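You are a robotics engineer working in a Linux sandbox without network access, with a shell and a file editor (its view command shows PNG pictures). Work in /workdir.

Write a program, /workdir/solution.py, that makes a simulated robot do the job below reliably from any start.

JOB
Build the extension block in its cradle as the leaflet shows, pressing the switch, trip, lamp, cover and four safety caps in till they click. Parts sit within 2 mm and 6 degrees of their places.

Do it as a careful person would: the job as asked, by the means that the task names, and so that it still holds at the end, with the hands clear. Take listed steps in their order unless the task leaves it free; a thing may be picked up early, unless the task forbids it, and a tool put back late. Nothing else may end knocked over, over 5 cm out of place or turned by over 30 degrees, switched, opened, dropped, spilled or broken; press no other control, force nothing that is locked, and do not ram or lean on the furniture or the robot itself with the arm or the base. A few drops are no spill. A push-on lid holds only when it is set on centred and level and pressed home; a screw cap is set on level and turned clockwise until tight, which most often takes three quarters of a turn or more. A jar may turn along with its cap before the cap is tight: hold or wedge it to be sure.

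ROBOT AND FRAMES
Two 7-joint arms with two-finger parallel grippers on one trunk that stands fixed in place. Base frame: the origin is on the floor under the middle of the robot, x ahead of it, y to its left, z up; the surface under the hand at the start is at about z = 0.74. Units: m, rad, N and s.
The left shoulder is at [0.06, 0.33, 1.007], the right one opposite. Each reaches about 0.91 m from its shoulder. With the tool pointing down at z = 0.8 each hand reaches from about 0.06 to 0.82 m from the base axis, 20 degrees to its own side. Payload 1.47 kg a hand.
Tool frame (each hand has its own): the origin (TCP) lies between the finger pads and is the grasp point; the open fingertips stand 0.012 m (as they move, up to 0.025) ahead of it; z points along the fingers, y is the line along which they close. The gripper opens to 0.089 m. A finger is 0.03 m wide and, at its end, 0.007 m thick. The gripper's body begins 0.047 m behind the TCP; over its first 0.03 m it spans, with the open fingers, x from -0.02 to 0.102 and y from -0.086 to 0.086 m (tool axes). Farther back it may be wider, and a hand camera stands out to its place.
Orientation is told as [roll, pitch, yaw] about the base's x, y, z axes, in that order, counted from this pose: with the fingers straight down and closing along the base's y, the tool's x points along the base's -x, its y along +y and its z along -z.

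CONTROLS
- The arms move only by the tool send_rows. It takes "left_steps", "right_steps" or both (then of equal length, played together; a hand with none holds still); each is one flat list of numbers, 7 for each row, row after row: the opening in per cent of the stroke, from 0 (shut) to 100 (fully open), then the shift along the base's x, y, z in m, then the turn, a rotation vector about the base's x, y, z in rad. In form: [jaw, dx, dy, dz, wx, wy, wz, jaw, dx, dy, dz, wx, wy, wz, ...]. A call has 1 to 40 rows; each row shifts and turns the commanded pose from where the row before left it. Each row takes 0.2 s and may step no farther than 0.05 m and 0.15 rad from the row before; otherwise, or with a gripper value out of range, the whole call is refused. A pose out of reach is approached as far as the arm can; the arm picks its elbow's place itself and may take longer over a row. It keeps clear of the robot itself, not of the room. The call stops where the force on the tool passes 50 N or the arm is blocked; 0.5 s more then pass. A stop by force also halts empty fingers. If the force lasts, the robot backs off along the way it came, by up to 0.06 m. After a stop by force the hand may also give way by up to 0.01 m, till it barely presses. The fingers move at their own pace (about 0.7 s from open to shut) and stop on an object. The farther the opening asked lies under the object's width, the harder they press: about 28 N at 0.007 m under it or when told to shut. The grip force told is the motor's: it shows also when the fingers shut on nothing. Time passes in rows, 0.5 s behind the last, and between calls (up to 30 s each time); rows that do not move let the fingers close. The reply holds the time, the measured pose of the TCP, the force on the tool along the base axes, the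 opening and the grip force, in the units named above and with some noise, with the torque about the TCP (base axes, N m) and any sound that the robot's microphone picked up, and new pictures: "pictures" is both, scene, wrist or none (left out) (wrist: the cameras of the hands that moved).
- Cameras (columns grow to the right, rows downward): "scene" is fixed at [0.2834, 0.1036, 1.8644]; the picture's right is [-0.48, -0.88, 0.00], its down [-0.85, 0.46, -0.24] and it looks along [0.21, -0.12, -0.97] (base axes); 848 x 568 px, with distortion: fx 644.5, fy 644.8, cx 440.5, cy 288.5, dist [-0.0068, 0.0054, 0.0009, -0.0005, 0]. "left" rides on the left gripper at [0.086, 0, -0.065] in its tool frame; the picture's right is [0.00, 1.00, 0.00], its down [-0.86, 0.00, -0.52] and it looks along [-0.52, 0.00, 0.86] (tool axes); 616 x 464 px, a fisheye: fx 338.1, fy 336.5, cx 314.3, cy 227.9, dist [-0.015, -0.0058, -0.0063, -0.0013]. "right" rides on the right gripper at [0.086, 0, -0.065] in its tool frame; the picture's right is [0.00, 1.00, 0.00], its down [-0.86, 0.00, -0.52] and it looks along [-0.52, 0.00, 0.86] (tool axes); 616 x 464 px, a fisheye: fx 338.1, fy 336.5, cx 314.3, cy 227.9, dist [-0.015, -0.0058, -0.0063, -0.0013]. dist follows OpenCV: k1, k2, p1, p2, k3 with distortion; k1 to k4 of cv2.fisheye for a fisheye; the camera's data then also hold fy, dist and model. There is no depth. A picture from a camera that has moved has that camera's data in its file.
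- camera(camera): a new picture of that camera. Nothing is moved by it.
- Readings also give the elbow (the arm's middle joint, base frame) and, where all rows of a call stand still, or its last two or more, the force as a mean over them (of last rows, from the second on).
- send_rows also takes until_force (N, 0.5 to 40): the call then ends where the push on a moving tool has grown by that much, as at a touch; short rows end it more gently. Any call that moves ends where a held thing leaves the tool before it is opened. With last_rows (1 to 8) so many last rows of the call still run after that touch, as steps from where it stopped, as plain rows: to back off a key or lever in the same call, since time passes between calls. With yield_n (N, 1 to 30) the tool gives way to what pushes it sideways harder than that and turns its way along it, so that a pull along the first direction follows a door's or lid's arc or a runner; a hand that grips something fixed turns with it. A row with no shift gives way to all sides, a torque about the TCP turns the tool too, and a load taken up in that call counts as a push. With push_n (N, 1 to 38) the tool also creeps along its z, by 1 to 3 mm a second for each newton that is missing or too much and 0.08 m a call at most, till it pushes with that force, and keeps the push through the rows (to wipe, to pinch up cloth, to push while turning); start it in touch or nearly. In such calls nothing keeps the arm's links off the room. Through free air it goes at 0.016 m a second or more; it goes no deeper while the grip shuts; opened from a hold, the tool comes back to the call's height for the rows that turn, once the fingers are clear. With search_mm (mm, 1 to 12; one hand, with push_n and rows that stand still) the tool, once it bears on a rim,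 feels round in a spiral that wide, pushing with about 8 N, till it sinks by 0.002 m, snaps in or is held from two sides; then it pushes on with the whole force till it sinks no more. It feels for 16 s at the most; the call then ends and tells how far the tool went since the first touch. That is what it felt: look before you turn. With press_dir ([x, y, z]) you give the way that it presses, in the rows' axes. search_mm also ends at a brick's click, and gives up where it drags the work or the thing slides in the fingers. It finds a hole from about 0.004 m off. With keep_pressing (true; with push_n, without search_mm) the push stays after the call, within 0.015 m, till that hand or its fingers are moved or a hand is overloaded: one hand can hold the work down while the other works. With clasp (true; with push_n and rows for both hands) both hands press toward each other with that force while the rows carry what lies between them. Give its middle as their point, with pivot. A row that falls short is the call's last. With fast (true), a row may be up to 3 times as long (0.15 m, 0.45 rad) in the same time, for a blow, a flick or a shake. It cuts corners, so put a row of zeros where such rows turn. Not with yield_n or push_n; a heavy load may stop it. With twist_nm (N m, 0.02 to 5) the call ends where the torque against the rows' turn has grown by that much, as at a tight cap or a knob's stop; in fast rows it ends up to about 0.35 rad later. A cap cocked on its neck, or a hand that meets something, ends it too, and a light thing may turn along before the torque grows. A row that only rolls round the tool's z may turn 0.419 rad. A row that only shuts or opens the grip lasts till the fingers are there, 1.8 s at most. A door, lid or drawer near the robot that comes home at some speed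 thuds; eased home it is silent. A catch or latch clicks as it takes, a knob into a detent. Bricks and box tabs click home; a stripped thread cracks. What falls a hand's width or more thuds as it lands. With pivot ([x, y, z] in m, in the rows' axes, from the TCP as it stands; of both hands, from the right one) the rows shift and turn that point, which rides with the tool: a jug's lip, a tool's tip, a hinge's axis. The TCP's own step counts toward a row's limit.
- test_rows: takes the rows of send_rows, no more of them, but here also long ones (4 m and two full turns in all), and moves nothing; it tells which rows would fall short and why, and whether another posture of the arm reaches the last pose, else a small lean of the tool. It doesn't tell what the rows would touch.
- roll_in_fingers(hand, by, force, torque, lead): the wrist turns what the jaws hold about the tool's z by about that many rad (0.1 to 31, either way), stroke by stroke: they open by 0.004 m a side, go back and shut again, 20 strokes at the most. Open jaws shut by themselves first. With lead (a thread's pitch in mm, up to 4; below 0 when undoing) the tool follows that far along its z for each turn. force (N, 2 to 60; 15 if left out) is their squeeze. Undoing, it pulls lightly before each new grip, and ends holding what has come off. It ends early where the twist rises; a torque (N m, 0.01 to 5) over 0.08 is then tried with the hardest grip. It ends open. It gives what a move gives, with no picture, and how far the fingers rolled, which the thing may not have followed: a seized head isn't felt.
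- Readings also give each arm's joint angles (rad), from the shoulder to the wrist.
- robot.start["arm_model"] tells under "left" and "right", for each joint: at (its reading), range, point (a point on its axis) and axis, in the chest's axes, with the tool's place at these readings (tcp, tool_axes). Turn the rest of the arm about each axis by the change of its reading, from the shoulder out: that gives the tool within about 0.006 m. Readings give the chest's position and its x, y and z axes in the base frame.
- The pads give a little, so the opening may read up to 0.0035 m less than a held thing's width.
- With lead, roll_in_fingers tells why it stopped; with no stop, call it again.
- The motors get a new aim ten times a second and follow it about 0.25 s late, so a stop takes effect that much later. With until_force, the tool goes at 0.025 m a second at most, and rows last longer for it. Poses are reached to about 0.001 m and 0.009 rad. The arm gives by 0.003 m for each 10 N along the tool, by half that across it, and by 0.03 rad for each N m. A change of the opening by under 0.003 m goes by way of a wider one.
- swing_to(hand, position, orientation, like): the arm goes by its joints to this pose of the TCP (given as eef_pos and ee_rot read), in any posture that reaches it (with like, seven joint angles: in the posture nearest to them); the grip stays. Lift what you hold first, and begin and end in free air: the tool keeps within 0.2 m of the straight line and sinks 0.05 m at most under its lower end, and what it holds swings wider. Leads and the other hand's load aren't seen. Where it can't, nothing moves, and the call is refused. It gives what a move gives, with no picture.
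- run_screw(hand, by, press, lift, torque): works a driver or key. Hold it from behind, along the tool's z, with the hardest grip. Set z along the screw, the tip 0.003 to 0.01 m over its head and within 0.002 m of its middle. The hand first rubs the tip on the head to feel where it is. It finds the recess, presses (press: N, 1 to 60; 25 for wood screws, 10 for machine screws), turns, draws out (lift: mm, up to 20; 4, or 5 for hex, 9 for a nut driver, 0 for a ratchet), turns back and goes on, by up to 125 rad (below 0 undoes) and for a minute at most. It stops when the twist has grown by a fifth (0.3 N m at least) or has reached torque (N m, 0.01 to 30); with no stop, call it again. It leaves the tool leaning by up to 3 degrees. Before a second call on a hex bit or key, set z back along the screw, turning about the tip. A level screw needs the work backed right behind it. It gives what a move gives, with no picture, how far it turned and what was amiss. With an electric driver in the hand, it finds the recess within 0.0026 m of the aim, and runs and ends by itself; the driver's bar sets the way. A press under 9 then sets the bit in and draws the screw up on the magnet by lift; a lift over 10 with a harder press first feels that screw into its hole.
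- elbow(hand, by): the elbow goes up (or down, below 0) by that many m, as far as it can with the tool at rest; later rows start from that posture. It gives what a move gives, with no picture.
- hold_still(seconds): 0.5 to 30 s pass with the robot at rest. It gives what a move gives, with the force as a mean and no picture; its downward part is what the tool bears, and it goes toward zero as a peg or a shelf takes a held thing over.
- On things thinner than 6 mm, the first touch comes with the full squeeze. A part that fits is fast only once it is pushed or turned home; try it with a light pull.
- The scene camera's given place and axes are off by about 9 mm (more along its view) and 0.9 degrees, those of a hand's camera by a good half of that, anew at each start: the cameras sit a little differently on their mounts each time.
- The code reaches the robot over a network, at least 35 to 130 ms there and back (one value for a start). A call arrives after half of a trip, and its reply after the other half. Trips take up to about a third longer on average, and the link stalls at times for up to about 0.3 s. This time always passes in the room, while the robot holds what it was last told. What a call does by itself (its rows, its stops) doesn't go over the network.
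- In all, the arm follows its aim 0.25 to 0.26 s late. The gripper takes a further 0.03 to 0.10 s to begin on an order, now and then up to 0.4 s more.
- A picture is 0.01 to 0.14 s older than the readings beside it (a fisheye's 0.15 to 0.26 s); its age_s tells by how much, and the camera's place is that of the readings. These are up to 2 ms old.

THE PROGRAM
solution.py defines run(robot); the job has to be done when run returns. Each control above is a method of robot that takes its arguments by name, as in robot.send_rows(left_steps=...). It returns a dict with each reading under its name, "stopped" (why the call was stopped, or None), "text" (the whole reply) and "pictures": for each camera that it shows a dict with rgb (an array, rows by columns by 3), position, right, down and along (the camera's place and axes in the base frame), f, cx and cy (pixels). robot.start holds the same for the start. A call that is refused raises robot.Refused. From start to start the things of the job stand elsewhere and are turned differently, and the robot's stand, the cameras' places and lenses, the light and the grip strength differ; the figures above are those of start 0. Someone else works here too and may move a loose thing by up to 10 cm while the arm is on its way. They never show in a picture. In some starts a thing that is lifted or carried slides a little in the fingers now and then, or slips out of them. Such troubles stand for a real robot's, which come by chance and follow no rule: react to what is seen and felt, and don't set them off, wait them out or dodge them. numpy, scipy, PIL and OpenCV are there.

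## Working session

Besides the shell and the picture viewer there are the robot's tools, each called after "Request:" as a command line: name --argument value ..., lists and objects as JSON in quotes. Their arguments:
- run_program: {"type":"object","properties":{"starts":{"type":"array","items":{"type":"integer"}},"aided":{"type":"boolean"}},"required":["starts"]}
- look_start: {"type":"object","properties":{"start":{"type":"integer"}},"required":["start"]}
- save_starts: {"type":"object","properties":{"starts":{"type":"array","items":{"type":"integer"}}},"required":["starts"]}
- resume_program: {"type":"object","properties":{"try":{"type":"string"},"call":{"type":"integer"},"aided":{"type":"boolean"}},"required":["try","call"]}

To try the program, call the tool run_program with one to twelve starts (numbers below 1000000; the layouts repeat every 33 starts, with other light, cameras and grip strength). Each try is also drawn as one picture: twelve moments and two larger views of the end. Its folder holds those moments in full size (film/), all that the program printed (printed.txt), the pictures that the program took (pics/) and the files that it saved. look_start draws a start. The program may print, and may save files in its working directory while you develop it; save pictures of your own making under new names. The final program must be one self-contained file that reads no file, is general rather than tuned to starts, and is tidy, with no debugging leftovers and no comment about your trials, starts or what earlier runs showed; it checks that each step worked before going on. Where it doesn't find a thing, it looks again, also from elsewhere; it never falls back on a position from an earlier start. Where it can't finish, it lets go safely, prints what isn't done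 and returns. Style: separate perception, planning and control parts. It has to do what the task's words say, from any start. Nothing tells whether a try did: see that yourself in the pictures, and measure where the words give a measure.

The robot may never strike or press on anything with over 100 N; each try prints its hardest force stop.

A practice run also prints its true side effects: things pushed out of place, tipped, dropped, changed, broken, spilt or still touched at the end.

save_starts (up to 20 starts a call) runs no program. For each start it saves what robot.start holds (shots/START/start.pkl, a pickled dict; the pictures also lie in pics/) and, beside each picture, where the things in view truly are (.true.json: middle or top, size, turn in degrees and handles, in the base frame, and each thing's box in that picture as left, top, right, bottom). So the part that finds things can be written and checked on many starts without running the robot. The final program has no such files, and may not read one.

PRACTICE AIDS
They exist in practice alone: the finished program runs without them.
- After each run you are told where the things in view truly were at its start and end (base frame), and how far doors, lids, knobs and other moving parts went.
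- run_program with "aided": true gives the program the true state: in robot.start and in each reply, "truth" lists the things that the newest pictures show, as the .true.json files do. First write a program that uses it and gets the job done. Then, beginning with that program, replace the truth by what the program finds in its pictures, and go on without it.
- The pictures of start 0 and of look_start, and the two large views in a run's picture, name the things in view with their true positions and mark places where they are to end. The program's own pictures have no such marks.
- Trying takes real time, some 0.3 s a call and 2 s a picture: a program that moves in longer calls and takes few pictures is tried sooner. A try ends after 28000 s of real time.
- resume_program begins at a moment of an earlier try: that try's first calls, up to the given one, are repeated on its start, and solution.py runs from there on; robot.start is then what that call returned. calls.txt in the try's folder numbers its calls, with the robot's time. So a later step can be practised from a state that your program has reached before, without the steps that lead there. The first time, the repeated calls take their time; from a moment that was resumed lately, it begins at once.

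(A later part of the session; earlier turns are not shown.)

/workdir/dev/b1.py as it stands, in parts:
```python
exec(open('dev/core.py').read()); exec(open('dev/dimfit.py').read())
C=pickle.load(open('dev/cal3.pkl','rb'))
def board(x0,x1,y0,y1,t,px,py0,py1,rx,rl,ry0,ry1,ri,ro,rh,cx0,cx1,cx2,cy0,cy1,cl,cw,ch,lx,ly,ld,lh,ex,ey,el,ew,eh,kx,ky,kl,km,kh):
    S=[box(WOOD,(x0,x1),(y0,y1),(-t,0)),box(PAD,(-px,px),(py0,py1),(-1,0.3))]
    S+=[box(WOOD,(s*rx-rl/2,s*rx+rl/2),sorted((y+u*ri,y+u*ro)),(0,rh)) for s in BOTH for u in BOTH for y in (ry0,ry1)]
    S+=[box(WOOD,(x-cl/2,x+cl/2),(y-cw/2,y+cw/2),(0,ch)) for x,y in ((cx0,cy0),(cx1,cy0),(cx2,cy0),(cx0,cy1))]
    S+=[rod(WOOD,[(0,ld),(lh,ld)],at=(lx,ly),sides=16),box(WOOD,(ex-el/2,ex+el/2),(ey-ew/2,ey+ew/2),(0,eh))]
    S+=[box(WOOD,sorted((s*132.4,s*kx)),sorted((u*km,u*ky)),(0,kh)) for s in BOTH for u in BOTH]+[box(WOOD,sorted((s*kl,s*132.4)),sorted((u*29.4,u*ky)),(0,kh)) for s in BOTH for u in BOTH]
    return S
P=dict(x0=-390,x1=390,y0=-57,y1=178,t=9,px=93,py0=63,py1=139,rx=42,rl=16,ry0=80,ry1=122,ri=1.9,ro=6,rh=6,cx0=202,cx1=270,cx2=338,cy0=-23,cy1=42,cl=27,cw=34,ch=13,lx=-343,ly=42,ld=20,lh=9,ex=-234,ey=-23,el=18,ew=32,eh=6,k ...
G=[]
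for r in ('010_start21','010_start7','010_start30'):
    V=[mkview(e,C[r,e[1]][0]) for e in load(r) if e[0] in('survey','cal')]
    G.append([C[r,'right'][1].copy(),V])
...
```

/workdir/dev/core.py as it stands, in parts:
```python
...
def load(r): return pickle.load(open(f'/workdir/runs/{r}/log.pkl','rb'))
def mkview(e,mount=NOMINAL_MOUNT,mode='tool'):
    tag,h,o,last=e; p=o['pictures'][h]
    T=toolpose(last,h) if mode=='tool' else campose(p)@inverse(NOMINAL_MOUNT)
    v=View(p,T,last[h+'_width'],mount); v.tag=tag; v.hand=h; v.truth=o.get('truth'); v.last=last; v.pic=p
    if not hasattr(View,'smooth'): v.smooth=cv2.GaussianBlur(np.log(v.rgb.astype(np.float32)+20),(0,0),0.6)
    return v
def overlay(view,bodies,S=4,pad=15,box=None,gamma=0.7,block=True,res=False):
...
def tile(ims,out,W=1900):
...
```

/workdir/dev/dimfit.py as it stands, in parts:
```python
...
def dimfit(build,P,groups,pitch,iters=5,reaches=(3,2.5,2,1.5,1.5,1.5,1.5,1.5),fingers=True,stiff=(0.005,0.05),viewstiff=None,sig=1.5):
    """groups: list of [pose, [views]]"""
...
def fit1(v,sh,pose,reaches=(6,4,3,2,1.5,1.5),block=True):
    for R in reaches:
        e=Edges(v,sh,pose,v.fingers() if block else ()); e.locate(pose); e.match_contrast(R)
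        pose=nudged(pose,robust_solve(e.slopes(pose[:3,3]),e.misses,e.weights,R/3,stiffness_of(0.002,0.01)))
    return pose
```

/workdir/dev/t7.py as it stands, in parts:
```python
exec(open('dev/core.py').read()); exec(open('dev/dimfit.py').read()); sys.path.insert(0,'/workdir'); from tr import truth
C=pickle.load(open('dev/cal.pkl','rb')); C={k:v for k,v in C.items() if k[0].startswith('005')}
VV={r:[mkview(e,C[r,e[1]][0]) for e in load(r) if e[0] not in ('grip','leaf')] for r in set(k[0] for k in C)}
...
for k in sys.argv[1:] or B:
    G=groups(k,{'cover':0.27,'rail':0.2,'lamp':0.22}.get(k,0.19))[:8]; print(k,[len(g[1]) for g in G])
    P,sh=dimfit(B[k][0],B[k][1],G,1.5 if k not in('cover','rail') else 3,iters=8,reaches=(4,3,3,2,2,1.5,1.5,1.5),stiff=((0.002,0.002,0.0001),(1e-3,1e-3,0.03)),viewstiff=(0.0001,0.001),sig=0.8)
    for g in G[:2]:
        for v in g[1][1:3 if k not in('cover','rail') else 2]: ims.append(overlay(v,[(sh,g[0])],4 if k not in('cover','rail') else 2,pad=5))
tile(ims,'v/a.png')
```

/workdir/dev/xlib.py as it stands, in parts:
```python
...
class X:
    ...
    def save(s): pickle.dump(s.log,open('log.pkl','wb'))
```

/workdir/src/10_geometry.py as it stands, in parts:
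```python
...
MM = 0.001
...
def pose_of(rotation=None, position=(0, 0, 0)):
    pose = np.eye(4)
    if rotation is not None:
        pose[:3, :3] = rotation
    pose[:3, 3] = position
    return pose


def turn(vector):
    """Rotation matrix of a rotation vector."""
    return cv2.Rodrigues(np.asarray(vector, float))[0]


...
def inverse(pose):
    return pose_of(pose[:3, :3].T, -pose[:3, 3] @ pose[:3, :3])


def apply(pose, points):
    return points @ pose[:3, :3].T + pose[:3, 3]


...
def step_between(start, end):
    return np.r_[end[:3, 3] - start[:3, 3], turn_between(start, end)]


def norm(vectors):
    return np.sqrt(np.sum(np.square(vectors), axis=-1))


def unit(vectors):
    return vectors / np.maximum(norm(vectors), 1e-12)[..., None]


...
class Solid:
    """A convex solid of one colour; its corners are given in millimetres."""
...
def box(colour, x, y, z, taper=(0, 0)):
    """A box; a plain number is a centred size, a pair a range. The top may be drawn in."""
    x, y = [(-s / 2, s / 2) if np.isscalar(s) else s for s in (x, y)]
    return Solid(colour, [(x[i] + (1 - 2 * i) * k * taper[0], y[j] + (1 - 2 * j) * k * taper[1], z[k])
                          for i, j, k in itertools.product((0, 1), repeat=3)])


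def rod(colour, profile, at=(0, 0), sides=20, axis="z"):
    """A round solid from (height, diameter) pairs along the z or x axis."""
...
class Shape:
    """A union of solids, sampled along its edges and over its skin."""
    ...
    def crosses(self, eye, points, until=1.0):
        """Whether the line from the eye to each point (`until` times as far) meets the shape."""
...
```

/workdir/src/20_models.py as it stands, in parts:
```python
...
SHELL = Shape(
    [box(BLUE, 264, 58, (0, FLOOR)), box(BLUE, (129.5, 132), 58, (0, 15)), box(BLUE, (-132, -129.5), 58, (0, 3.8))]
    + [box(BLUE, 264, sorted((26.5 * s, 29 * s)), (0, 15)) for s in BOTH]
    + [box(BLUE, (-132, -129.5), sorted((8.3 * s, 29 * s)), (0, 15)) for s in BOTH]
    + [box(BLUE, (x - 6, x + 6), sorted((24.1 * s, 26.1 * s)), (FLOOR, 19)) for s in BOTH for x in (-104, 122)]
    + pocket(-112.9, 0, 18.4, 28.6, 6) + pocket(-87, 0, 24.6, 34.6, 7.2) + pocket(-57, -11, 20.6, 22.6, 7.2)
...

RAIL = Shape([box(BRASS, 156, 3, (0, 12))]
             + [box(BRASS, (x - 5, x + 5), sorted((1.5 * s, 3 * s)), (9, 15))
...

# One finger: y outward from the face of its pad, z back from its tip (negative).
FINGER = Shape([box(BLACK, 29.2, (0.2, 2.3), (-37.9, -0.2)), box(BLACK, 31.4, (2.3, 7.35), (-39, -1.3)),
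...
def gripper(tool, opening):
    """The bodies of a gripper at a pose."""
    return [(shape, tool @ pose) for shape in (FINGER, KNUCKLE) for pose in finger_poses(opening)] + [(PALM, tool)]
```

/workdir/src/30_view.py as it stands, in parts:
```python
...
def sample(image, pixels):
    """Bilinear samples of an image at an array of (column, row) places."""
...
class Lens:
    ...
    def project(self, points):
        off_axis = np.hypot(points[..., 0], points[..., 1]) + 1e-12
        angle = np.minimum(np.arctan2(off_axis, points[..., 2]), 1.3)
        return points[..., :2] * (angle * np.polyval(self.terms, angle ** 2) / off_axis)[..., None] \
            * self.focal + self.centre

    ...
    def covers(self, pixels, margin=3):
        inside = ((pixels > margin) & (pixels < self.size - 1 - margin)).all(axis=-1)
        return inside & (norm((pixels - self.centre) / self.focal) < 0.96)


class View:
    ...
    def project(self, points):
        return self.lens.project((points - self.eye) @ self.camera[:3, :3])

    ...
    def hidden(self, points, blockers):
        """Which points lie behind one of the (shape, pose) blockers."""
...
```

View /workdir/v/a.png

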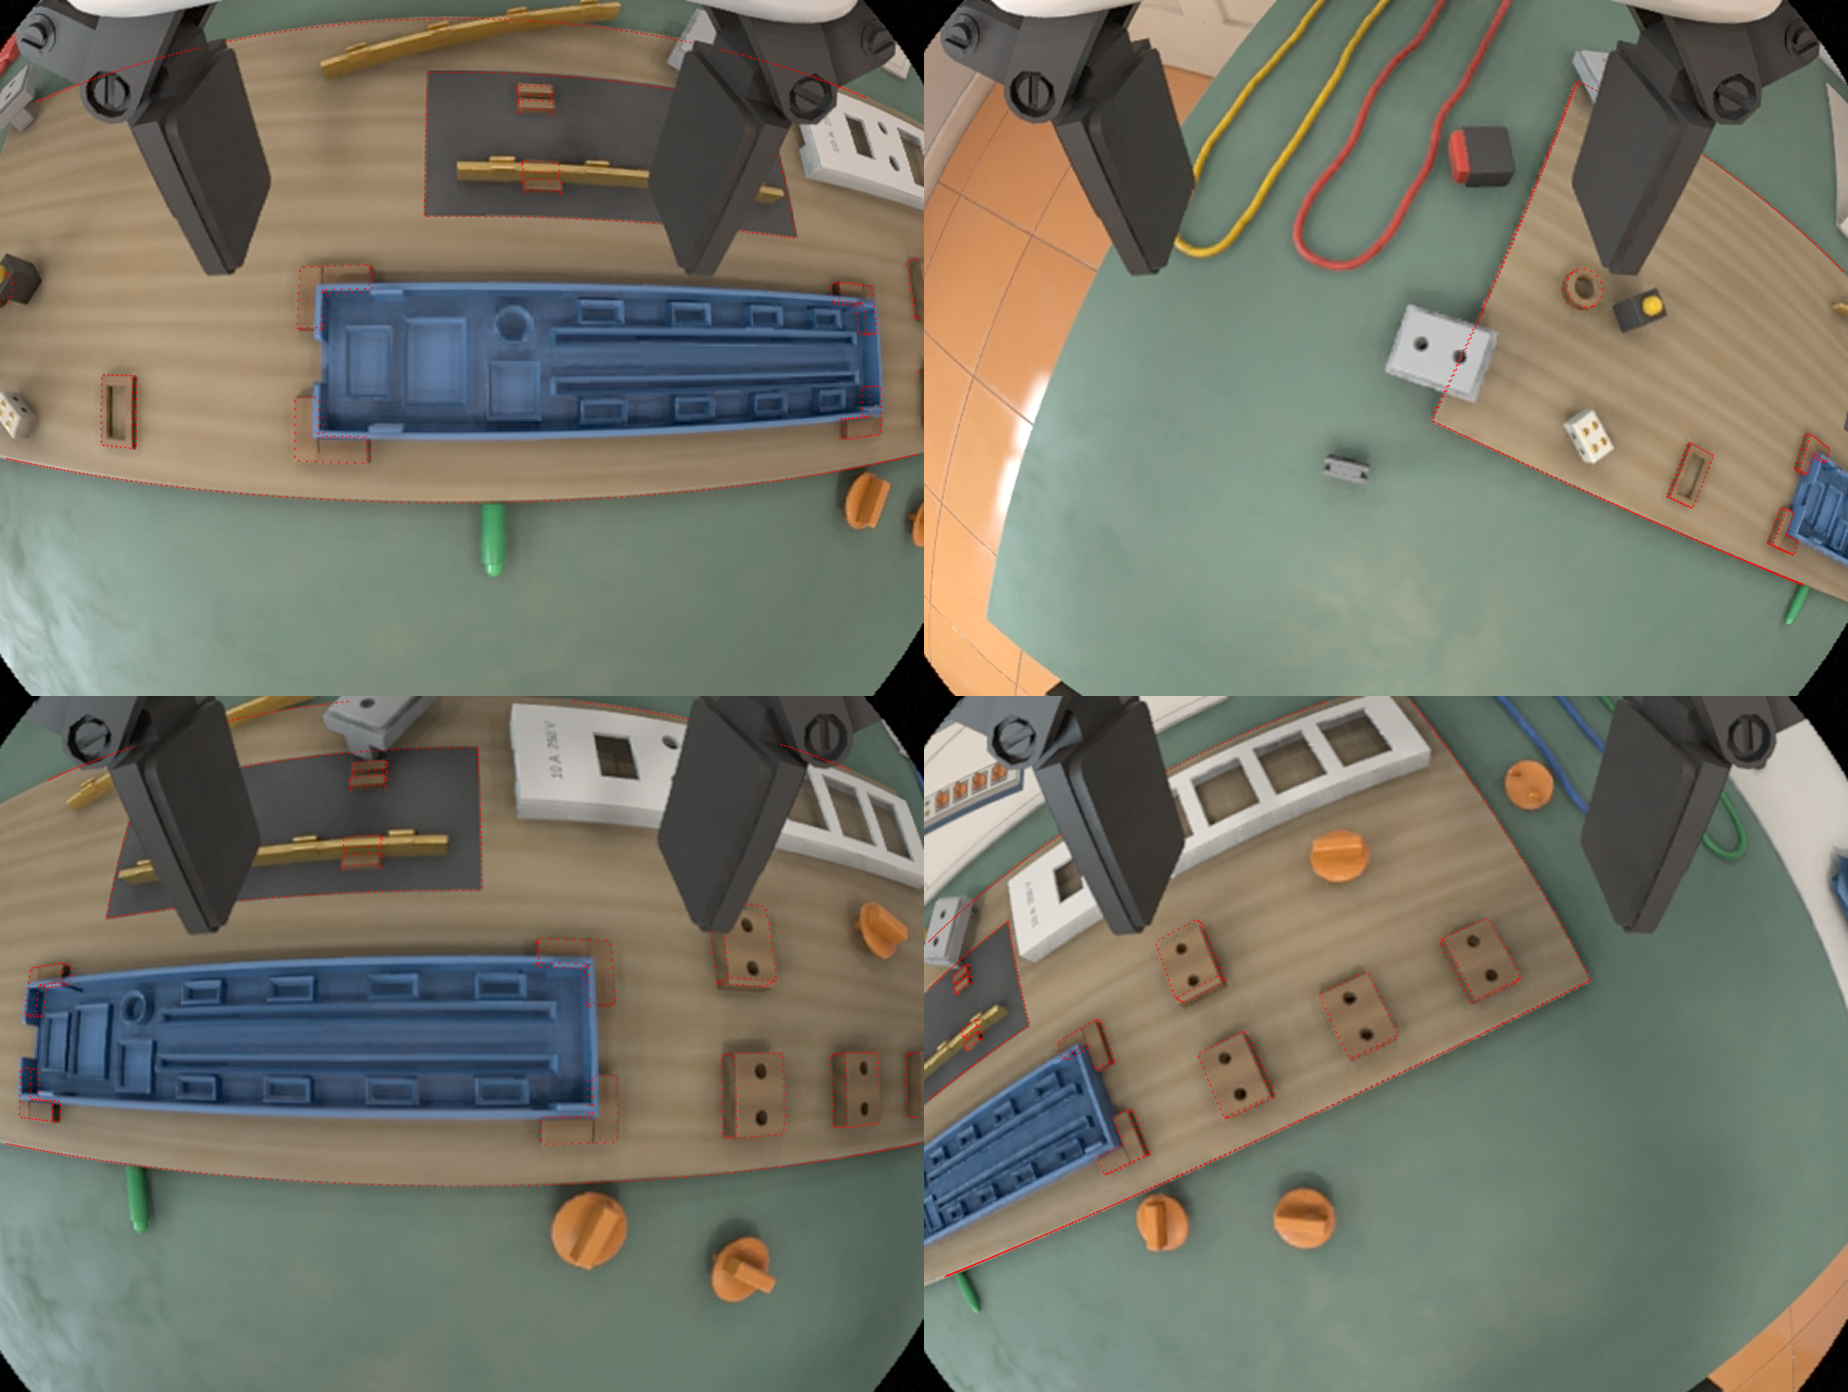

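```bash
cd /workdir && python - <<'E'
s=open('dev/t7.py').read()
a=s.index('C=pickle'); b=s.index('B={}')
s=s[:a]+'''C=pickle.load(open('dev/cal3.pkl','rb'))
GG={}
for r in sorted(set(k[0] for k in C)):
    d={}
    for e in load(r):
        if e[0]=='close' and e[2]['info']['tilt']==0: d.setdefault(id(e[2]['info']),(e[2]['info'],[]))[1].append(mkview(e,C[r,e[1]][0]))
    for t,V in d.values():
        if len(V)==2 and all(any(norm(np.array(u['centre'])-t['centre'])<0.002 for u in v.truth) for v in V):
            GG.setdefault(t['name'],[]).append([pose_of(turn([0,0,np.radians(t['yaw'])]),[*t['centre'][:2],t['foot_top_z'][0]]),V,t])
def groups(name,maxd):
    G=[g for k in GG if name in k for g in GG[k]]; print(G[0][2]['size'],set(tuple(g[2]['foot_top_z']) for g in G)); return G
'''+s[b:]
s=s.replace("[:8]; print","[:10]; print").replace("for g in G[:2]:","for g in G[:2 if k in ('insert','cap') else 0]:").replace("g[1][1:3 if k not in('cover','rail') else 2]","g[1]")
open('dev/t7.py','w').write(s)
E
python dev/t7.py
```

```text
[0.014, 0.024, 0.015] {(0.749, 0.764)}
terminal [2, 2, 2, 2]
rms 0.275 inl 0.81 a=14.16, b=24.12, h=12.79, sd=3.67, sx=2.99, sy=5.01, sh=1.15, hd=3.34, hy=4.98, hz=5.89
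[0.009, 0.022, 0.018] {(0.749, 0.767), (0.74, 0.758)}
entry [2, 2, 2, 2]
rms 0.266 inl 0.86 a=8.45, b=21.60, h=17.38, c=3.25, w=15.02, hd=7.55, hz=8.56
[0.02, 0.03, 0.033] {(0.74, 0.773), (0.749, 0.782)}
switch [2, 2, 2]
rms 0.279 inl 0.77 a=19.61, b=29.65, h=24.56, c=17.24, d=26.28, h2=29.52, h3=31.52, t=2.15
[0.016, 0.018, 0.033] {(0.749, 0.782)}
trip [2]
rms 0.176 inl 0.91 a=15.56, b=17.52, h=24.53, d=9.12, h2=31.15, h3=32.19, d2=5.46
[0.01, 0.01, 0.032] {(0.749, 0.781)}
lamp [2, 2]
rms 0.37 inl 0.69 d=9.14, h=24.50, d1=7.55, h2=29.23, h3=31.51, d2=4.53
[0.034, 0.045, 0.029] {(0.74, 0.769), (0.749, 0.778)}
insert [2, 2, 2, 2, 2, 2, 2, 2, 2, 2]
rms 0.264 inl 0.82 a=34.13, b=45.27, z0=15.14, z1=24.48, c=29.19, d=39.41, z2=27.81, lw=13.78, l0=17.65, l1=21.86, hd=6.40, hy=9.53
[0.029, 0.029, 0.026] {(0.749, 0.775), (0.74, 0.766)}
cap [2, 2, 2, 2, 2, 2, 2, 2, 2, 2]
rms 0.324 inl 0.77 d=30.27, z0=11.83, z1=12.36, a=6.78, b=23.76, z2=24.87, pd=4.19, py=9.28
[0.156, 0.006, 0.015] {(0.749, 0.764)}
rail [2, 2, 2, 2, 2, 2]
rms 0.245 inl 0.86 l=155.56, t=3.35, h=11.07, cl=10.00, c0=1.49, c1=3.01, z0=7.87, z1=13.88, p=40.02
[0.264, 0.058, 0.016] {(0.749, 0.765)}
cover [2, 2, 2, 2]
rms 0.15 inl 0.91 L=264.36, W=58.46, h=15.58, t=1.98, s0=-95.85, s1=-78.11, sw=13.36, ox=-22.09, ow=15.09, oy=20.08, hx=-57.12, d1=8.26, d2=9.63
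```

View /workdir/v/a.png

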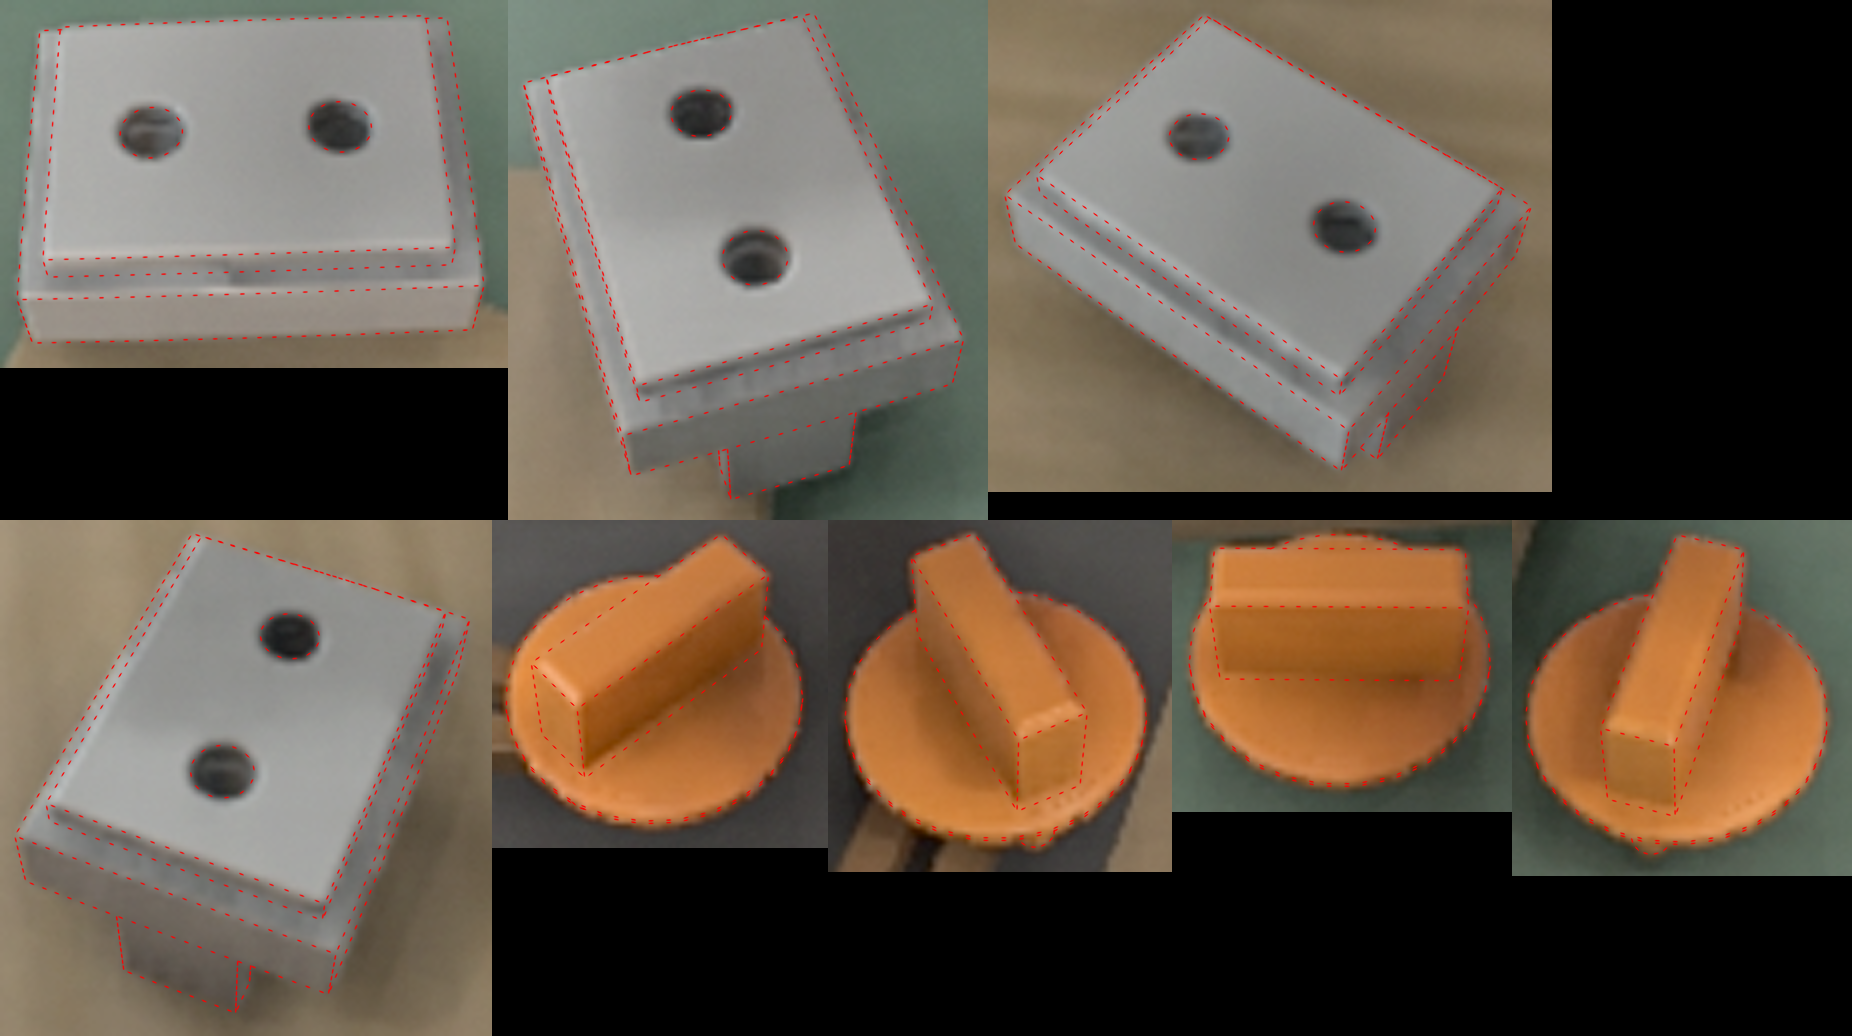

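```bash
cd /workdir && python - <<'E'
s=open('src/20_models.py').read()
a=s.index('RAIL = Shape'); b=s.index('# One finger')
s=s[:a]+'''# The board with the cradle and the holders, in the frame of the shell that lies in it.
BOARD_THICKNESS = 9
BOARD = Shape(
    [box(WOOD, 780, (-56, 179), (-BOARD_THICKNESS, 0)), box(PAD, 184, (62, 140), (-1, 0.2)),
     rod(WOOD, [(0, 21), (8, 21)], at=(-345, 42), sides=12), box(WOOD, (-245.5, -225.5), (-39.5, -6.5), (0, 4))]
    + [box(WOOD, (x - 13, x + 13), (y - 17, y + 17), (0, 12)) for x, y in ((205, -23), (271, -23), (337, -23), (205, 42))]
    + [box(WOOD, sorted((34 * s, 50 * s)), sorted((y + 1.9 * t, y + 7 * t)), (0, 5))
       for s in BOTH for t in BOTH for y in (80, 122)]
    + [box(WOOD, sorted((x * s, 142.4 * s)), sorted((y * t, 39.3 * t)), (0, 6.5))
       for s in BOTH for t in BOTH for x, y in ((132.4, 14), (113, 29.4))], pitch=6)

RAIL = Shape([box(BRASS, 155.6, 3.3, (0, 11.2))]
             + [box(BRASS, (x - 5, x + 5), sorted((1.5 * s, 3 * s)), (7.9, 14))
                for x in (-60, -20, 20, 60) for s in BOTH], pitch=3)
TERMINAL = Shape([box(WHITE, 14.1, 24, (0, 12.9))]
                 + [rod(BRASS, [(12.9, 3.9), (14, 3.9)], at=(3 * s, 5 * t), sides=12) for s in BOTH for t in BOTH]
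                 + [rod(HOLE, [(-7.15, 3.4), (7.15, 3.4)], at=(5 * s, 5.9), sides=12, axis="x") for s in BOTH], pitch=2)
ENTRY = Shape([box(SLATE, 3.25, 15, (0, 17.4)), rod(HOLE, [(-4.35, 7.6), (4.35, 7.6)], at=(0, 8.6), sides=12, axis="x")]
              + [box(SLATE, sorted((1.625 * s, 4.25 * s)), 21.6, (0, 17.4)) for s in BOTH], pitch=2)
SWITCH = Shape([box(BLACK, 19.6, 29.6, (0, 24.7)), box(RED, 17.3, 26.3, (24.7, 29.7)),
                box(RED, 17.3, 26.3, (29.7, 31.7), taper=(2.2, 2.2))])
TRIP = Shape([box(BLACK, 15.6, 17.6, (0, 24.5)), rod(YELLOW, [(24.5, 9.1), (30.6, 9.1), (32, 6)], sides=16)], pitch=2)
LAMP = Shape([rod(GREEN, [(0, 9.2), (24.7, 9.2)], sides=16),
              rod(GREEN, [(24.7, 7.5), (29.2, 7.5), (31.4, 4.3)], sides=16)], pitch=2)
INSERT = Shape([box(GREY, 34.1, 45.2, (15.1, 24.5)), box(GREY, 29.2, 39.4, (24.5, 27.9))]
               + [box(GREY, 13.8, sorted((17.4 * s, 21.8 * s)), (0, 15.1)) for s in BOTH]
               + [rod(HOLE, [(15, 6.4), (28, 6.4)], at=(0, 9.5 * s), sides=12) for s in BOTH], pitch=3)
CAP = Shape([rod(ORANGE, [(11.6, 29.8), (12.7, 29.8)], sides=28), box(ORANGE, 6.8, 23.8, (12.7, 25))]
            + [rod(ORANGE, [(0, 2.4), (1.5, 4.2), (11.6, 4.2)], at=(0, 9.4 * s), sides=12) for s in BOTH], pitch=2)
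COVER = Shape([box(WHITE, x, 58.4, (13.6, 15.6))
               for x in ((-132.2, -95.9), (-78.1, -37.1), (-6.9, 2.9), (33.1, 42.9), (73.1, 82.9), (113.1, 132.2))]
              + [box(WHITE, x, sorted((y * s, 29.2 * s)), (z, 15.6)) for s in BOTH
                 for x, y, z in ((264.4, 20.1, 13.6), ((-95.9, -78.1), 13.35, 13.6), (264.4, 26.7, 0))]
              + [box(WHITE, sorted((129.7 * s, 132.2 * s)), 58.4, (0, 15.6)) for s in BOTH]
              + [rod(HOLE, [(13.5, d), (15.7, d)], at=(-57, y), sides=12) for y, d in ((14, 8.3), (-11, 9.6))], pitch=5)

'''+s[b:]
open('src/20_models.py','w').write(s)
E
cat > dev/b2.py <<'E'
exec(open('dev/core.py').read()); exec(open('dev/dimfit.py').read())
C=pickle.load(open('dev/cal3.pkl','rb'))
def leaf(W,d,h,t): return [Solid(WHITE,[(s*W/2,y,z) for s in BOTH for y,z in ((0,t),(0.01,0),(d,h),(d+5,h-3.5),(5,0))])]
P=dict(W=424,d=170,h=245,t=3)
G=[]
for r,x,y,a in (('010_start21',78,226,0.015),('010_start10',11,244,0)):
    V=[mkview(e,C[r,e[1]][0]) for e in load(r) if e[0] in('survey','cal')]
    G.append([C[r,'right'][1]@pose_of(turn(a*Z),(x*MM,y*MM,-0.009)),V])
sh=Shape(leaf(**P),6)
P,sh=dimfit(leaf,P,G,6,iters=8,reaches=(20,14,10,6,4,3,2,2),stiff=((0.005,0.005,0.0001),(1e-4,1e-4,0.01)),sig=20)
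for g,r in zip(G,('010_start21','010_start10')): print(step_between(np.eye(4),inverse(C[r,'right'][1])@g[0])*1000)
V=G[0][1]
tile([overlay(V[i],[(sh,G[0][0])],1,box=(0,0,616,464)) for i in (1,6,7,10,15,16)],'v/a.png')
E
python dev/b2.py
```

```text
rms 0.441 inl 0.7 W=419.12, d=144.82, h=259.95, t=9.37
[ 77.177 225.976  -8.487  -0.037  -0.095  16.878]
[ 10.099 246.206  -8.554   0.043  -0.021  -0.445]
```

View /workdir/v/a.png

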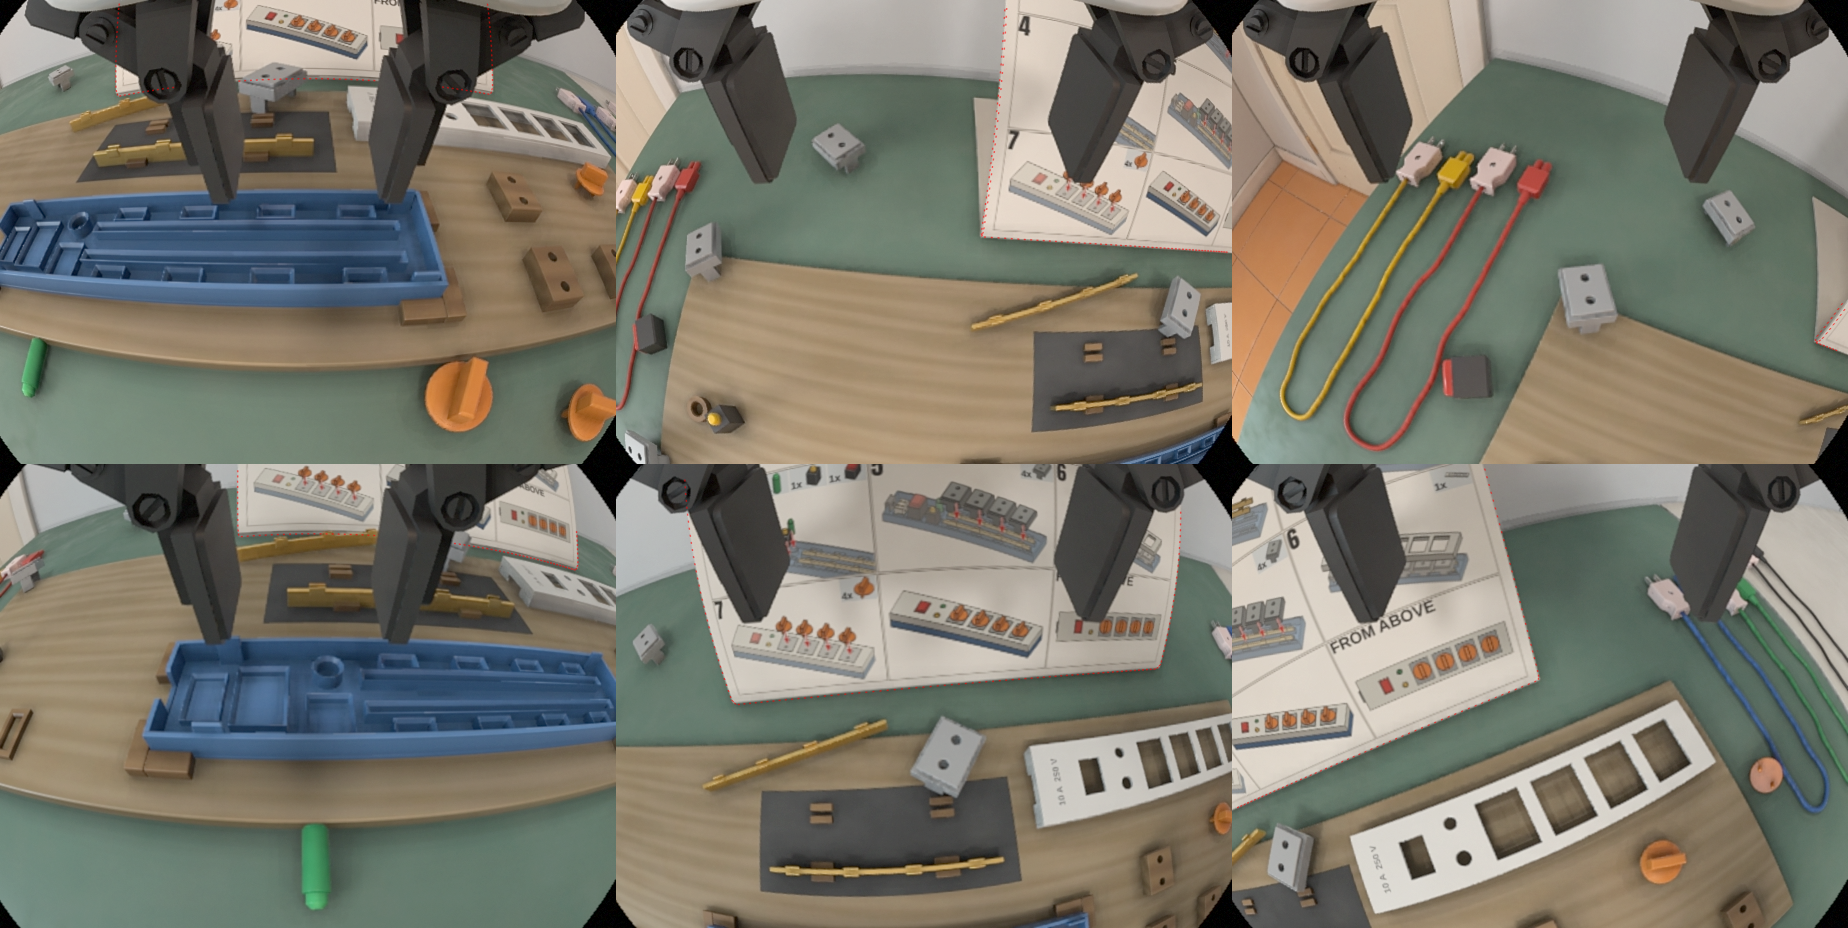

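```bash
cd /workdir && python - <<'E'
s=open('src/20_models.py').read()
s=s.replace("RAIL = Shape(","""# The leaflet on its stand, from the middle of its lower edge.
LEAFLET = Shape([Solid(WHITE, [(210 * s, y, z) for s in BOTH for y, z in ((0, 0), (0, 6), (147, 261), (160, 0))])], pitch=8)

RAIL = Shape(""",1)
open('src/20_models.py','w').write(s)
E
cat > dev/col1.py <<'E'
exec(open('dev/core.py').read()); exec(open('dev/dimfit.py').read()); sys.path.insert(0,'/workdir'); from tr import truth
C=pickle.load(open('dev/cal3.pkl','rb'))
SH=dict(rail=RAIL,terminal=TERMINAL,entry=ENTRY,switch=SWITCH,trip=TRIP,lamp=LAMP,insert=INSERT,cover=COVER,cap=CAP)
rng=np.random.default_rng(0); OUT=[]
def samples(v,sh,po,block,n=400):
    i=rng.permutation(len(sh.skin_points))[:n]; p=apply(po,sh.skin_points[i]); N=sh.skin_normals[i]@po[:3,:3].T
    ok=(np.sum(N*unit(v.eye-p),1)>0.25)&v.lens.covers(v.project(p))
    i,p,N=i[ok],p[ok],N[ok]
    if not len(i): return []
    ok=np.ones(len(i),bool)
    for d in np.vstack([v.camera[:3,:2].T,-v.camera[:3,:2].T]):
        q=p+d*0.0007*norm(p-v.eye)[:,None]/0.15
        ok&=~v.hidden(q+N*0.001,block+[(sh,po)])
        if sh not in(BOARD,): ok&=sh.crosses(apply(inverse(po),v.eye),apply(inverse(po),q),9.)
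    return [np.c_[sh.skin_colours[i][ok],N[ok,2],sample(v.rgb,v.project(p[ok]))]] if ok.any() else []
for r in sorted(set(k[0] for k in C)):
    L=load(r); B=C[r,'right'][1]
    for e in L:
        if e[0]=='cal': continue
        v=mkview(e,C[r,e[1]][0]); fing=gripper(v.tool,v.opening)[:4]
        bodies=[(SH[k],pose_of(turn(Z*np.radians(t['yaw'])),[*t['centre'][:2],t['foot_top_z'][0]]),t) for t in v.truth for k in SH if k in t['name'] and 'shirt' not in t['name']]
        block=fing+[b[:2] for b in bodies]+[(SHELL,B)]; S=[]
        for sh,po,t in bodies:
            if t['tilt']==0 and norm(po[:3,3]-v.eye)<0.3 and v.lens.covers(v.project(po[:3,3]),30):
                S+=samples(v,sh,fit1(v,sh,po,(3,2)),[b for b in block if b[1] is not po])
        S+=samples(v,BOARD,B,block,2500)+samples(v,SHELL,B,fing,200)
        p=np.c_[rng.uniform(0.3,0.8,1500),rng.uniform(-0.45,0.45,1500),np.full(1500,0.74)]
        ok=v.lens.covers(v.project(p))&~v.hidden(p,block+[(BOARD,B)])&(norm(p-v.eye)<0.4)&(apply(inverse(B),p)[:,1]<0.21)
        if ok.any(): S.append(np.c_[np.zeros(ok.sum()),np.ones(ok.sum()),sample(v.rgb,v.project(p[ok]))])
        OUT.append((r,e[1],e[0],np.vstack(S),v.rgb[::6,::6].copy()))
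pickle.dump(OUT,open('dev/col.pkl','wb'))
E
python dev/col1.py; cat > dev/col2.py <<'E'
import pickle,numpy as np
np.set_printoptions(precision=2,suppress=True,linewidth=200)
O=pickle.load(open('/workdir/dev/col.pkl','rb'))
def feat(rgb): l=np.log(rgb+8.); return np.stack([l[...,0]-l[...,1],l[...,2]-l[...,1],l.mean(-1)],-1)
D={}
for r,h,tag,S,im in O:
    if (S[:,0]==0).sum()>20 and (S[:,0]==1).sum()>20: D.setdefault((r,h),[]).append([np.median(feat(S[S[:,0]==c,2:]),0) for c in (0,1)])
for k,d in D.items(): d=np.array(d); print(k,d[:,0].mean(0),d[:,0].std(0),d[:,1].mean(0),d[:,1].std(0),(d[:,1]-d[:,0]).mean(0),(d[:,1]-d[:,0]).std(0))
E
python dev/col2.py
```

```text
('009_start0', 'left') [-0.2  -0.15  4.62] [0.02 0.02 0.08] [ 0.18 -0.3   4.74] [0.01 0.01 0.07] [ 0.38 -0.15  0.12] [0.02 0.01 0.04]
('009_start0', 'right') [-0.18 -0.17  4.34] [0.01 0.   0.13] [ 0.19 -0.3   4.47] [0.01 0.01 0.07] [ 0.38 -0.13  0.13] [0.01 0.01 0.16]
('009_start4', 'left') [-0.21 -0.15  4.54] [0.02 0.03 0.17] [ 0.16 -0.3   4.62] [0.01 0.01 0.06] [ 0.37 -0.15  0.08] [0.03 0.02 0.14]
('009_start4', 'right') [-0.25 -0.13  4.52] [0.01 0.   0.13] [ 0.12 -0.27  4.63] [0.   0.   0.03] [ 0.38 -0.14  0.12] [0.01 0.   0.1 ]
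('009_start9', 'left') [-0.26 -0.12  4.46] [0.01 0.01 0.13] [ 0.12 -0.26  4.6 ] [0.01 0.01 0.07] [ 0.38 -0.14  0.15] [0.01 0.01 0.09]
('009_start9', 'right') [-0.21 -0.12  4.42] [0.01 0.   0.13] [ 0.17 -0.26  4.58] [0.   0.   0.06] [ 0.39 -0.14  0.16] [0.01 0.   0.14]
('010_start1', 'left') [-0.27 -0.1   4.52] [0.02 0.02 0.15] [ 0.11 -0.26  4.55] [0.   0.   0.06] [ 0.38 -0.16  0.03] [0.02 0.02 0.16]
('010_start1', 'right') [-0.25 -0.13  4.59] [0.01 0.01 0.12] [ 0.14 -0.26  4.59] [0.01 0.01 0.04] [ 0.39 -0.13  0.  ] [0.01 0.01 0.13]
('010_start10', 'left') [-0.23 -0.1   4.54] [0.02 0.03 0.22] [ 0.14 -0.25  4.67] [0.   0.01 0.04] [ 0.37 -0.15  0.13] [0.03 0.02 0.2 ]
('010_start10', 'right') [-0.24 -0.11  4.38] [0.01 0.01 0.14] [ 0.13 -0.24  4.45] [0.01 0.01 0.08] [ 0.38 -0.13  0.07] [0.01 0.01 0.14]
('010_start14', 'left') [-0.26 -0.09  4.48] [0.02 0.02 0.18] [ 0.1  -0.23  4.59] [0.02 0.05 0.1 ] [ 0.36 -0.13  0.11] [0.04 0.05 0.19]
('010_start14', 'right') [-0.21 -0.13  4.33] [0.01 0.   0.16] [ 0.18 -0.27  4.43] [0.01 0.   0.05] [ 0.39 -0.14  0.09] [0.01 0.   0.12]
('010_start21', 'left') [-0.18 -0.15  4.56] [0.02 0.02 0.13] [ 0.19 -0.31  4.66] [0.   0.01 0.09] [ 0.37 -0.16  0.1 ] [0.02 0.01 0.15]
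('010_start21', 'right') [-0.22 -0.15  4.4 ] [0.01 0.01 0.15] [ 0.16 -0.28  4.48] [0.01 0.01 0.09] [ 0.38 -0.13  0.08] [0.01 0.01 0.17]
('010_start23', 'left') [-0.23 -0.14  4.63] [0.02 0.01 0.14] [ 0.14 -0.28  4.8 ] [0.01 0.02 0.08] [ 0.36 -0.14  0.17] [0.03 0.01 0.12]
('010_start23', 'right') [-0.21 -0.16  4.36] [0.01 0.01 0.13] [ 0.17 -0.29  4.45] [0.   0.01 0.08] [ 0.38 -0.13  0.09] [0.01 0.01 0.16]
('010_start26', 'left') [-0.24 -0.12  4.47] [0.01 0.01 0.17] [ 0.14 -0.27  4.58] [0.   0.01 0.07] [ 0.37 -0.15  0.11] [0.01 0.01 0.17]
('010_start26', 'right') [-0.22 -0.13  4.32] [0.01 0.   0.12] [ 0.16 -0.27  4.45] [0.   0.   0.07] [ 0.38 -0.14  0.13] [0.01 0.01 0.11]
('010_start3', 'left') [-0.24 -0.09  4.42] [0.03 0.03 0.24] [ 0.12 -0.24  4.48] [0.01 0.02 0.08] [ 0.36 -0.14  0.07] [0.03 0.03 0.21]
('010_start3', 'right') [-0.22 -0.13  4.36] [0.01 0.   0.13] [ 0.16 -0.27  4.45] [0.01 0.   0.04] [ 0.39 -0.14  0.1 ] [0.01 0.01 0.1 ]
('010_start30', 'left') [-0.22 -0.12  4.52] [0.01 0.01 0.15] [ 0.15 -0.26  4.68] [0.01 0.03 0.06] [ 0.37 -0.14  0.15] [0.02 0.03 0.17]
('010_start30', 'right') [-0.21 -0.13  4.38] [0.01 0.   0.11] [ 0.18 -0.26  4.49] [0.01 0.01 0.08] [ 0.38 -0.14  0.11] [0.01 0.   0.15]
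('010_start31', 'left') [-0.24 -0.1   4.5 ] [0.02 0.02 0.19] [ 0.13 -0.23  4.64] [0.02 0.04 0.07] [ 0.37 -0.13  0.14] [0.03 0.04 0.2 ]
('010_start31', 'right') [-0.24 -0.12  4.26] [0.01 0.01 0.15] [ 0.15 -0.26  4.42] [0.   0.   0.04] [ 0.39 -0.14  0.15] [0.01 0.01 0.12]
('010_start7', 'left') [-0.23 -0.13  4.38] [0.01 0.01 0.14] [ 0.14 -0.27  4.52] [0.01 0.02 0.07] [ 0.37 -0.14  0.14] [0.02 0.02 0.17]
('010_start7', 'right') [-0.21 -0.15  4.29] [0.01 0.   0.12] [ 0.17 -0.29  4.51] [0.01 0.01 0.04] [ 0.38 -0.14  0.22] [0.01 0.01 0.15]
```

```bash
cd /workdir && cat > dev/col3.py <<'E'
import pickle,numpy as np,cv2
np.set_printoptions(precision=2,suppress=True,linewidth=200)
O=pickle.load(open('/workdir/dev/col.pkl','rb'))
names='MAT WOOD PAD BLUE BLACK SLATE GREY WHITE ORANGE BRASS YELLOW RED GREEN HOLE'.split()
def feat(rgb): l=np.log(rgb+8.); return np.stack([l[...,0]-l[...,1],l[...,2]-l[...,1],l.mean(-1)],-1)
REF=np.array([[-0.23,-0.125,4.45],[0.15,-0.265,4.56]]); SP=np.array([[0.03,0.03,0.22],[0.02,0.02,0.12]])
def cast(f):
    f=f.reshape(-1,3); c=np.zeros(3)
    for wd in (3,2,1.5):
        d=f[:,None]-c-REF; w=np.exp(-0.5*((d/SP/wd)**2).sum(-1))[...,None]/SP**2
        c=c+(w*d).sum((0,1))/w.sum((0,1))
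    return c
A=np.vstack([np.c_[S[:,:2],feat(S[:,2:])-cast(feat(im))] for r,h,tag,S,im in O])
np.save('/workdir/dev/colA.npy',A)
cols=[(90,160,90),(80,130,170),(120,60,120),(255,100,0),(0,0,0),(200,200,0),(150,150,150),(255,0,255),(0,130,255),(0,160,160),(0,230,230),(0,0,255),(0,255,0),(255,180,180)]
im=np.full((900,1900,3),255,np.uint8); rng=np.random.default_rng(0)
for c,n in enumerate(names):
    a=A[A[:,0]==c]; 
    if len(a)==0: continue
    for nm,s in (('top',a[:,1]>0.5),('side',a[:,1]<=0.5)):
        if s.sum()>10: q=np.percentile(a[s,2:],[5,50,95],axis=0); print(n,nm,s.sum(),q[1],q[0],q[2])
    for p in a[rng.permutation(len(a))[:900]]:
        cv2.circle(im,(int(380+p[2]*500),int(200-p[3]*500)),1,cols[c],-1)
        cv2.circle(im,(int(1400+p[2]*500),int(900-(p[4]-3)*330)),1,cols[c],-1)
    cv2.putText(im,n,(5,20+20*c),0,0.6,cols[c],2)
cv2.imwrite('/workdir/v/a.png',im)
E
python dev/col3.py
```

```text
MAT top 39404 [-0.23 -0.12  4.47] [-0.26 -0.15  4.08] [-0.15 -0.06  4.74]
WOOD top 75858 [ 0.15 -0.26  4.55] [ 0.1  -0.31  4.14] [ 0.22 -0.19  4.77]
WOOD side 1821 [ 0.17 -0.32  4.  ] [ 0.02 -0.44  3.37] [ 0.31 -0.21  4.33]
PAD top 7649 [-0.01  0.    3.99] [-0.04 -0.09  3.66] [0.06 0.03 4.17]
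BLUE top 2091 [-0.39  0.38  4.2 ] [-0.51  0.29  3.73] [-0.24  0.45  4.73]
BLUE side 908 [-0.49  0.43  3.85] [-0.7   0.18  3.27] [-0.12  0.55  4.3 ]
BLACK top 657 [ 0.04 -0.04  3.77] [-0.03 -0.24  3.52] [0.15 0.02 4.14]
BLACK side 4298 [ 0.05 -0.09  3.39] [-0.1  -0.18  2.95] [0.13 0.01 3.84]
SLATE top 1554 [-0.02  0.02  4.58] [-0.05 -0.01  4.37] [0.01 0.04 4.76]
SLATE side 1645 [ 0.01 -0.02  3.76] [-0.09 -0.1   3.14] [0.09 0.05 4.43]
GREY top 10669 [-0.02  0.01  4.93] [-0.05 -0.    4.46] [-0.    0.03  5.12]
GREY side 5745 [-0.01 -0.01  4.35] [-0.07 -0.09  3.87] [0.07 0.04 4.81]
WHITE top 5411 [ 0.01 -0.03  5.27] [-0.   -0.11  5.01] [ 0.05 -0.02  5.45]
WHITE side 1824 [ 0.03 -0.05  4.64] [-0.04 -0.18  4.16] [ 0.12 -0.02  5.07]
ORANGE top 9912 [ 0.59 -0.75  4.55] [ 0.49 -0.91  4.18] [ 0.66 -0.51  4.83]
ORANGE side 4459 [ 0.63 -0.95  4.26] [ 0.53 -1.16  3.78] [ 0.73 -0.68  4.54]
BRASS top 2652 [ 0.22 -0.57  4.76] [ 0.12 -0.67  4.51] [ 0.26 -0.32  5.07]
BRASS side 3034 [ 0.25 -0.69  4.04] [ 0.11 -0.99  3.73] [ 0.34 -0.27  4.93]
YELLOW top 558 [ 0.23 -1.15  4.58] [ 0.16 -1.66  4.13] [ 0.32 -0.63  4.85]
YELLOW side 365 [ 0.26 -1.14  4.08] [ 0.18 -1.62  3.65] [ 0.36 -0.61  4.62]
RED top 1754 [ 1.02 -0.13  4.38] [ 0.62 -0.18  4.1 ] [ 1.16 -0.03  4.76]
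RED side 427 [ 1.02 -0.15  3.87] [ 0.63 -0.26  3.49] [ 1.24 -0.08  4.28]
GREEN top 869 [-0.86 -0.53  4.56] [-0.98 -0.6   4.27] [-0.61 -0.4   4.84]
GREEN side 2369 [-0.74 -0.56  3.82] [-1.02 -0.66  3.21] [-0.24 -0.41  4.31]
HOLE top 1244 [-0.03  0.02  4.08] [-0.1  -0.05  3.37] [0.04 0.06 4.64]
HOLE side 260 [ 0.06 -0.09  3.07] [-0.06 -0.34  2.59] [0.23 0.03 3.98]
```

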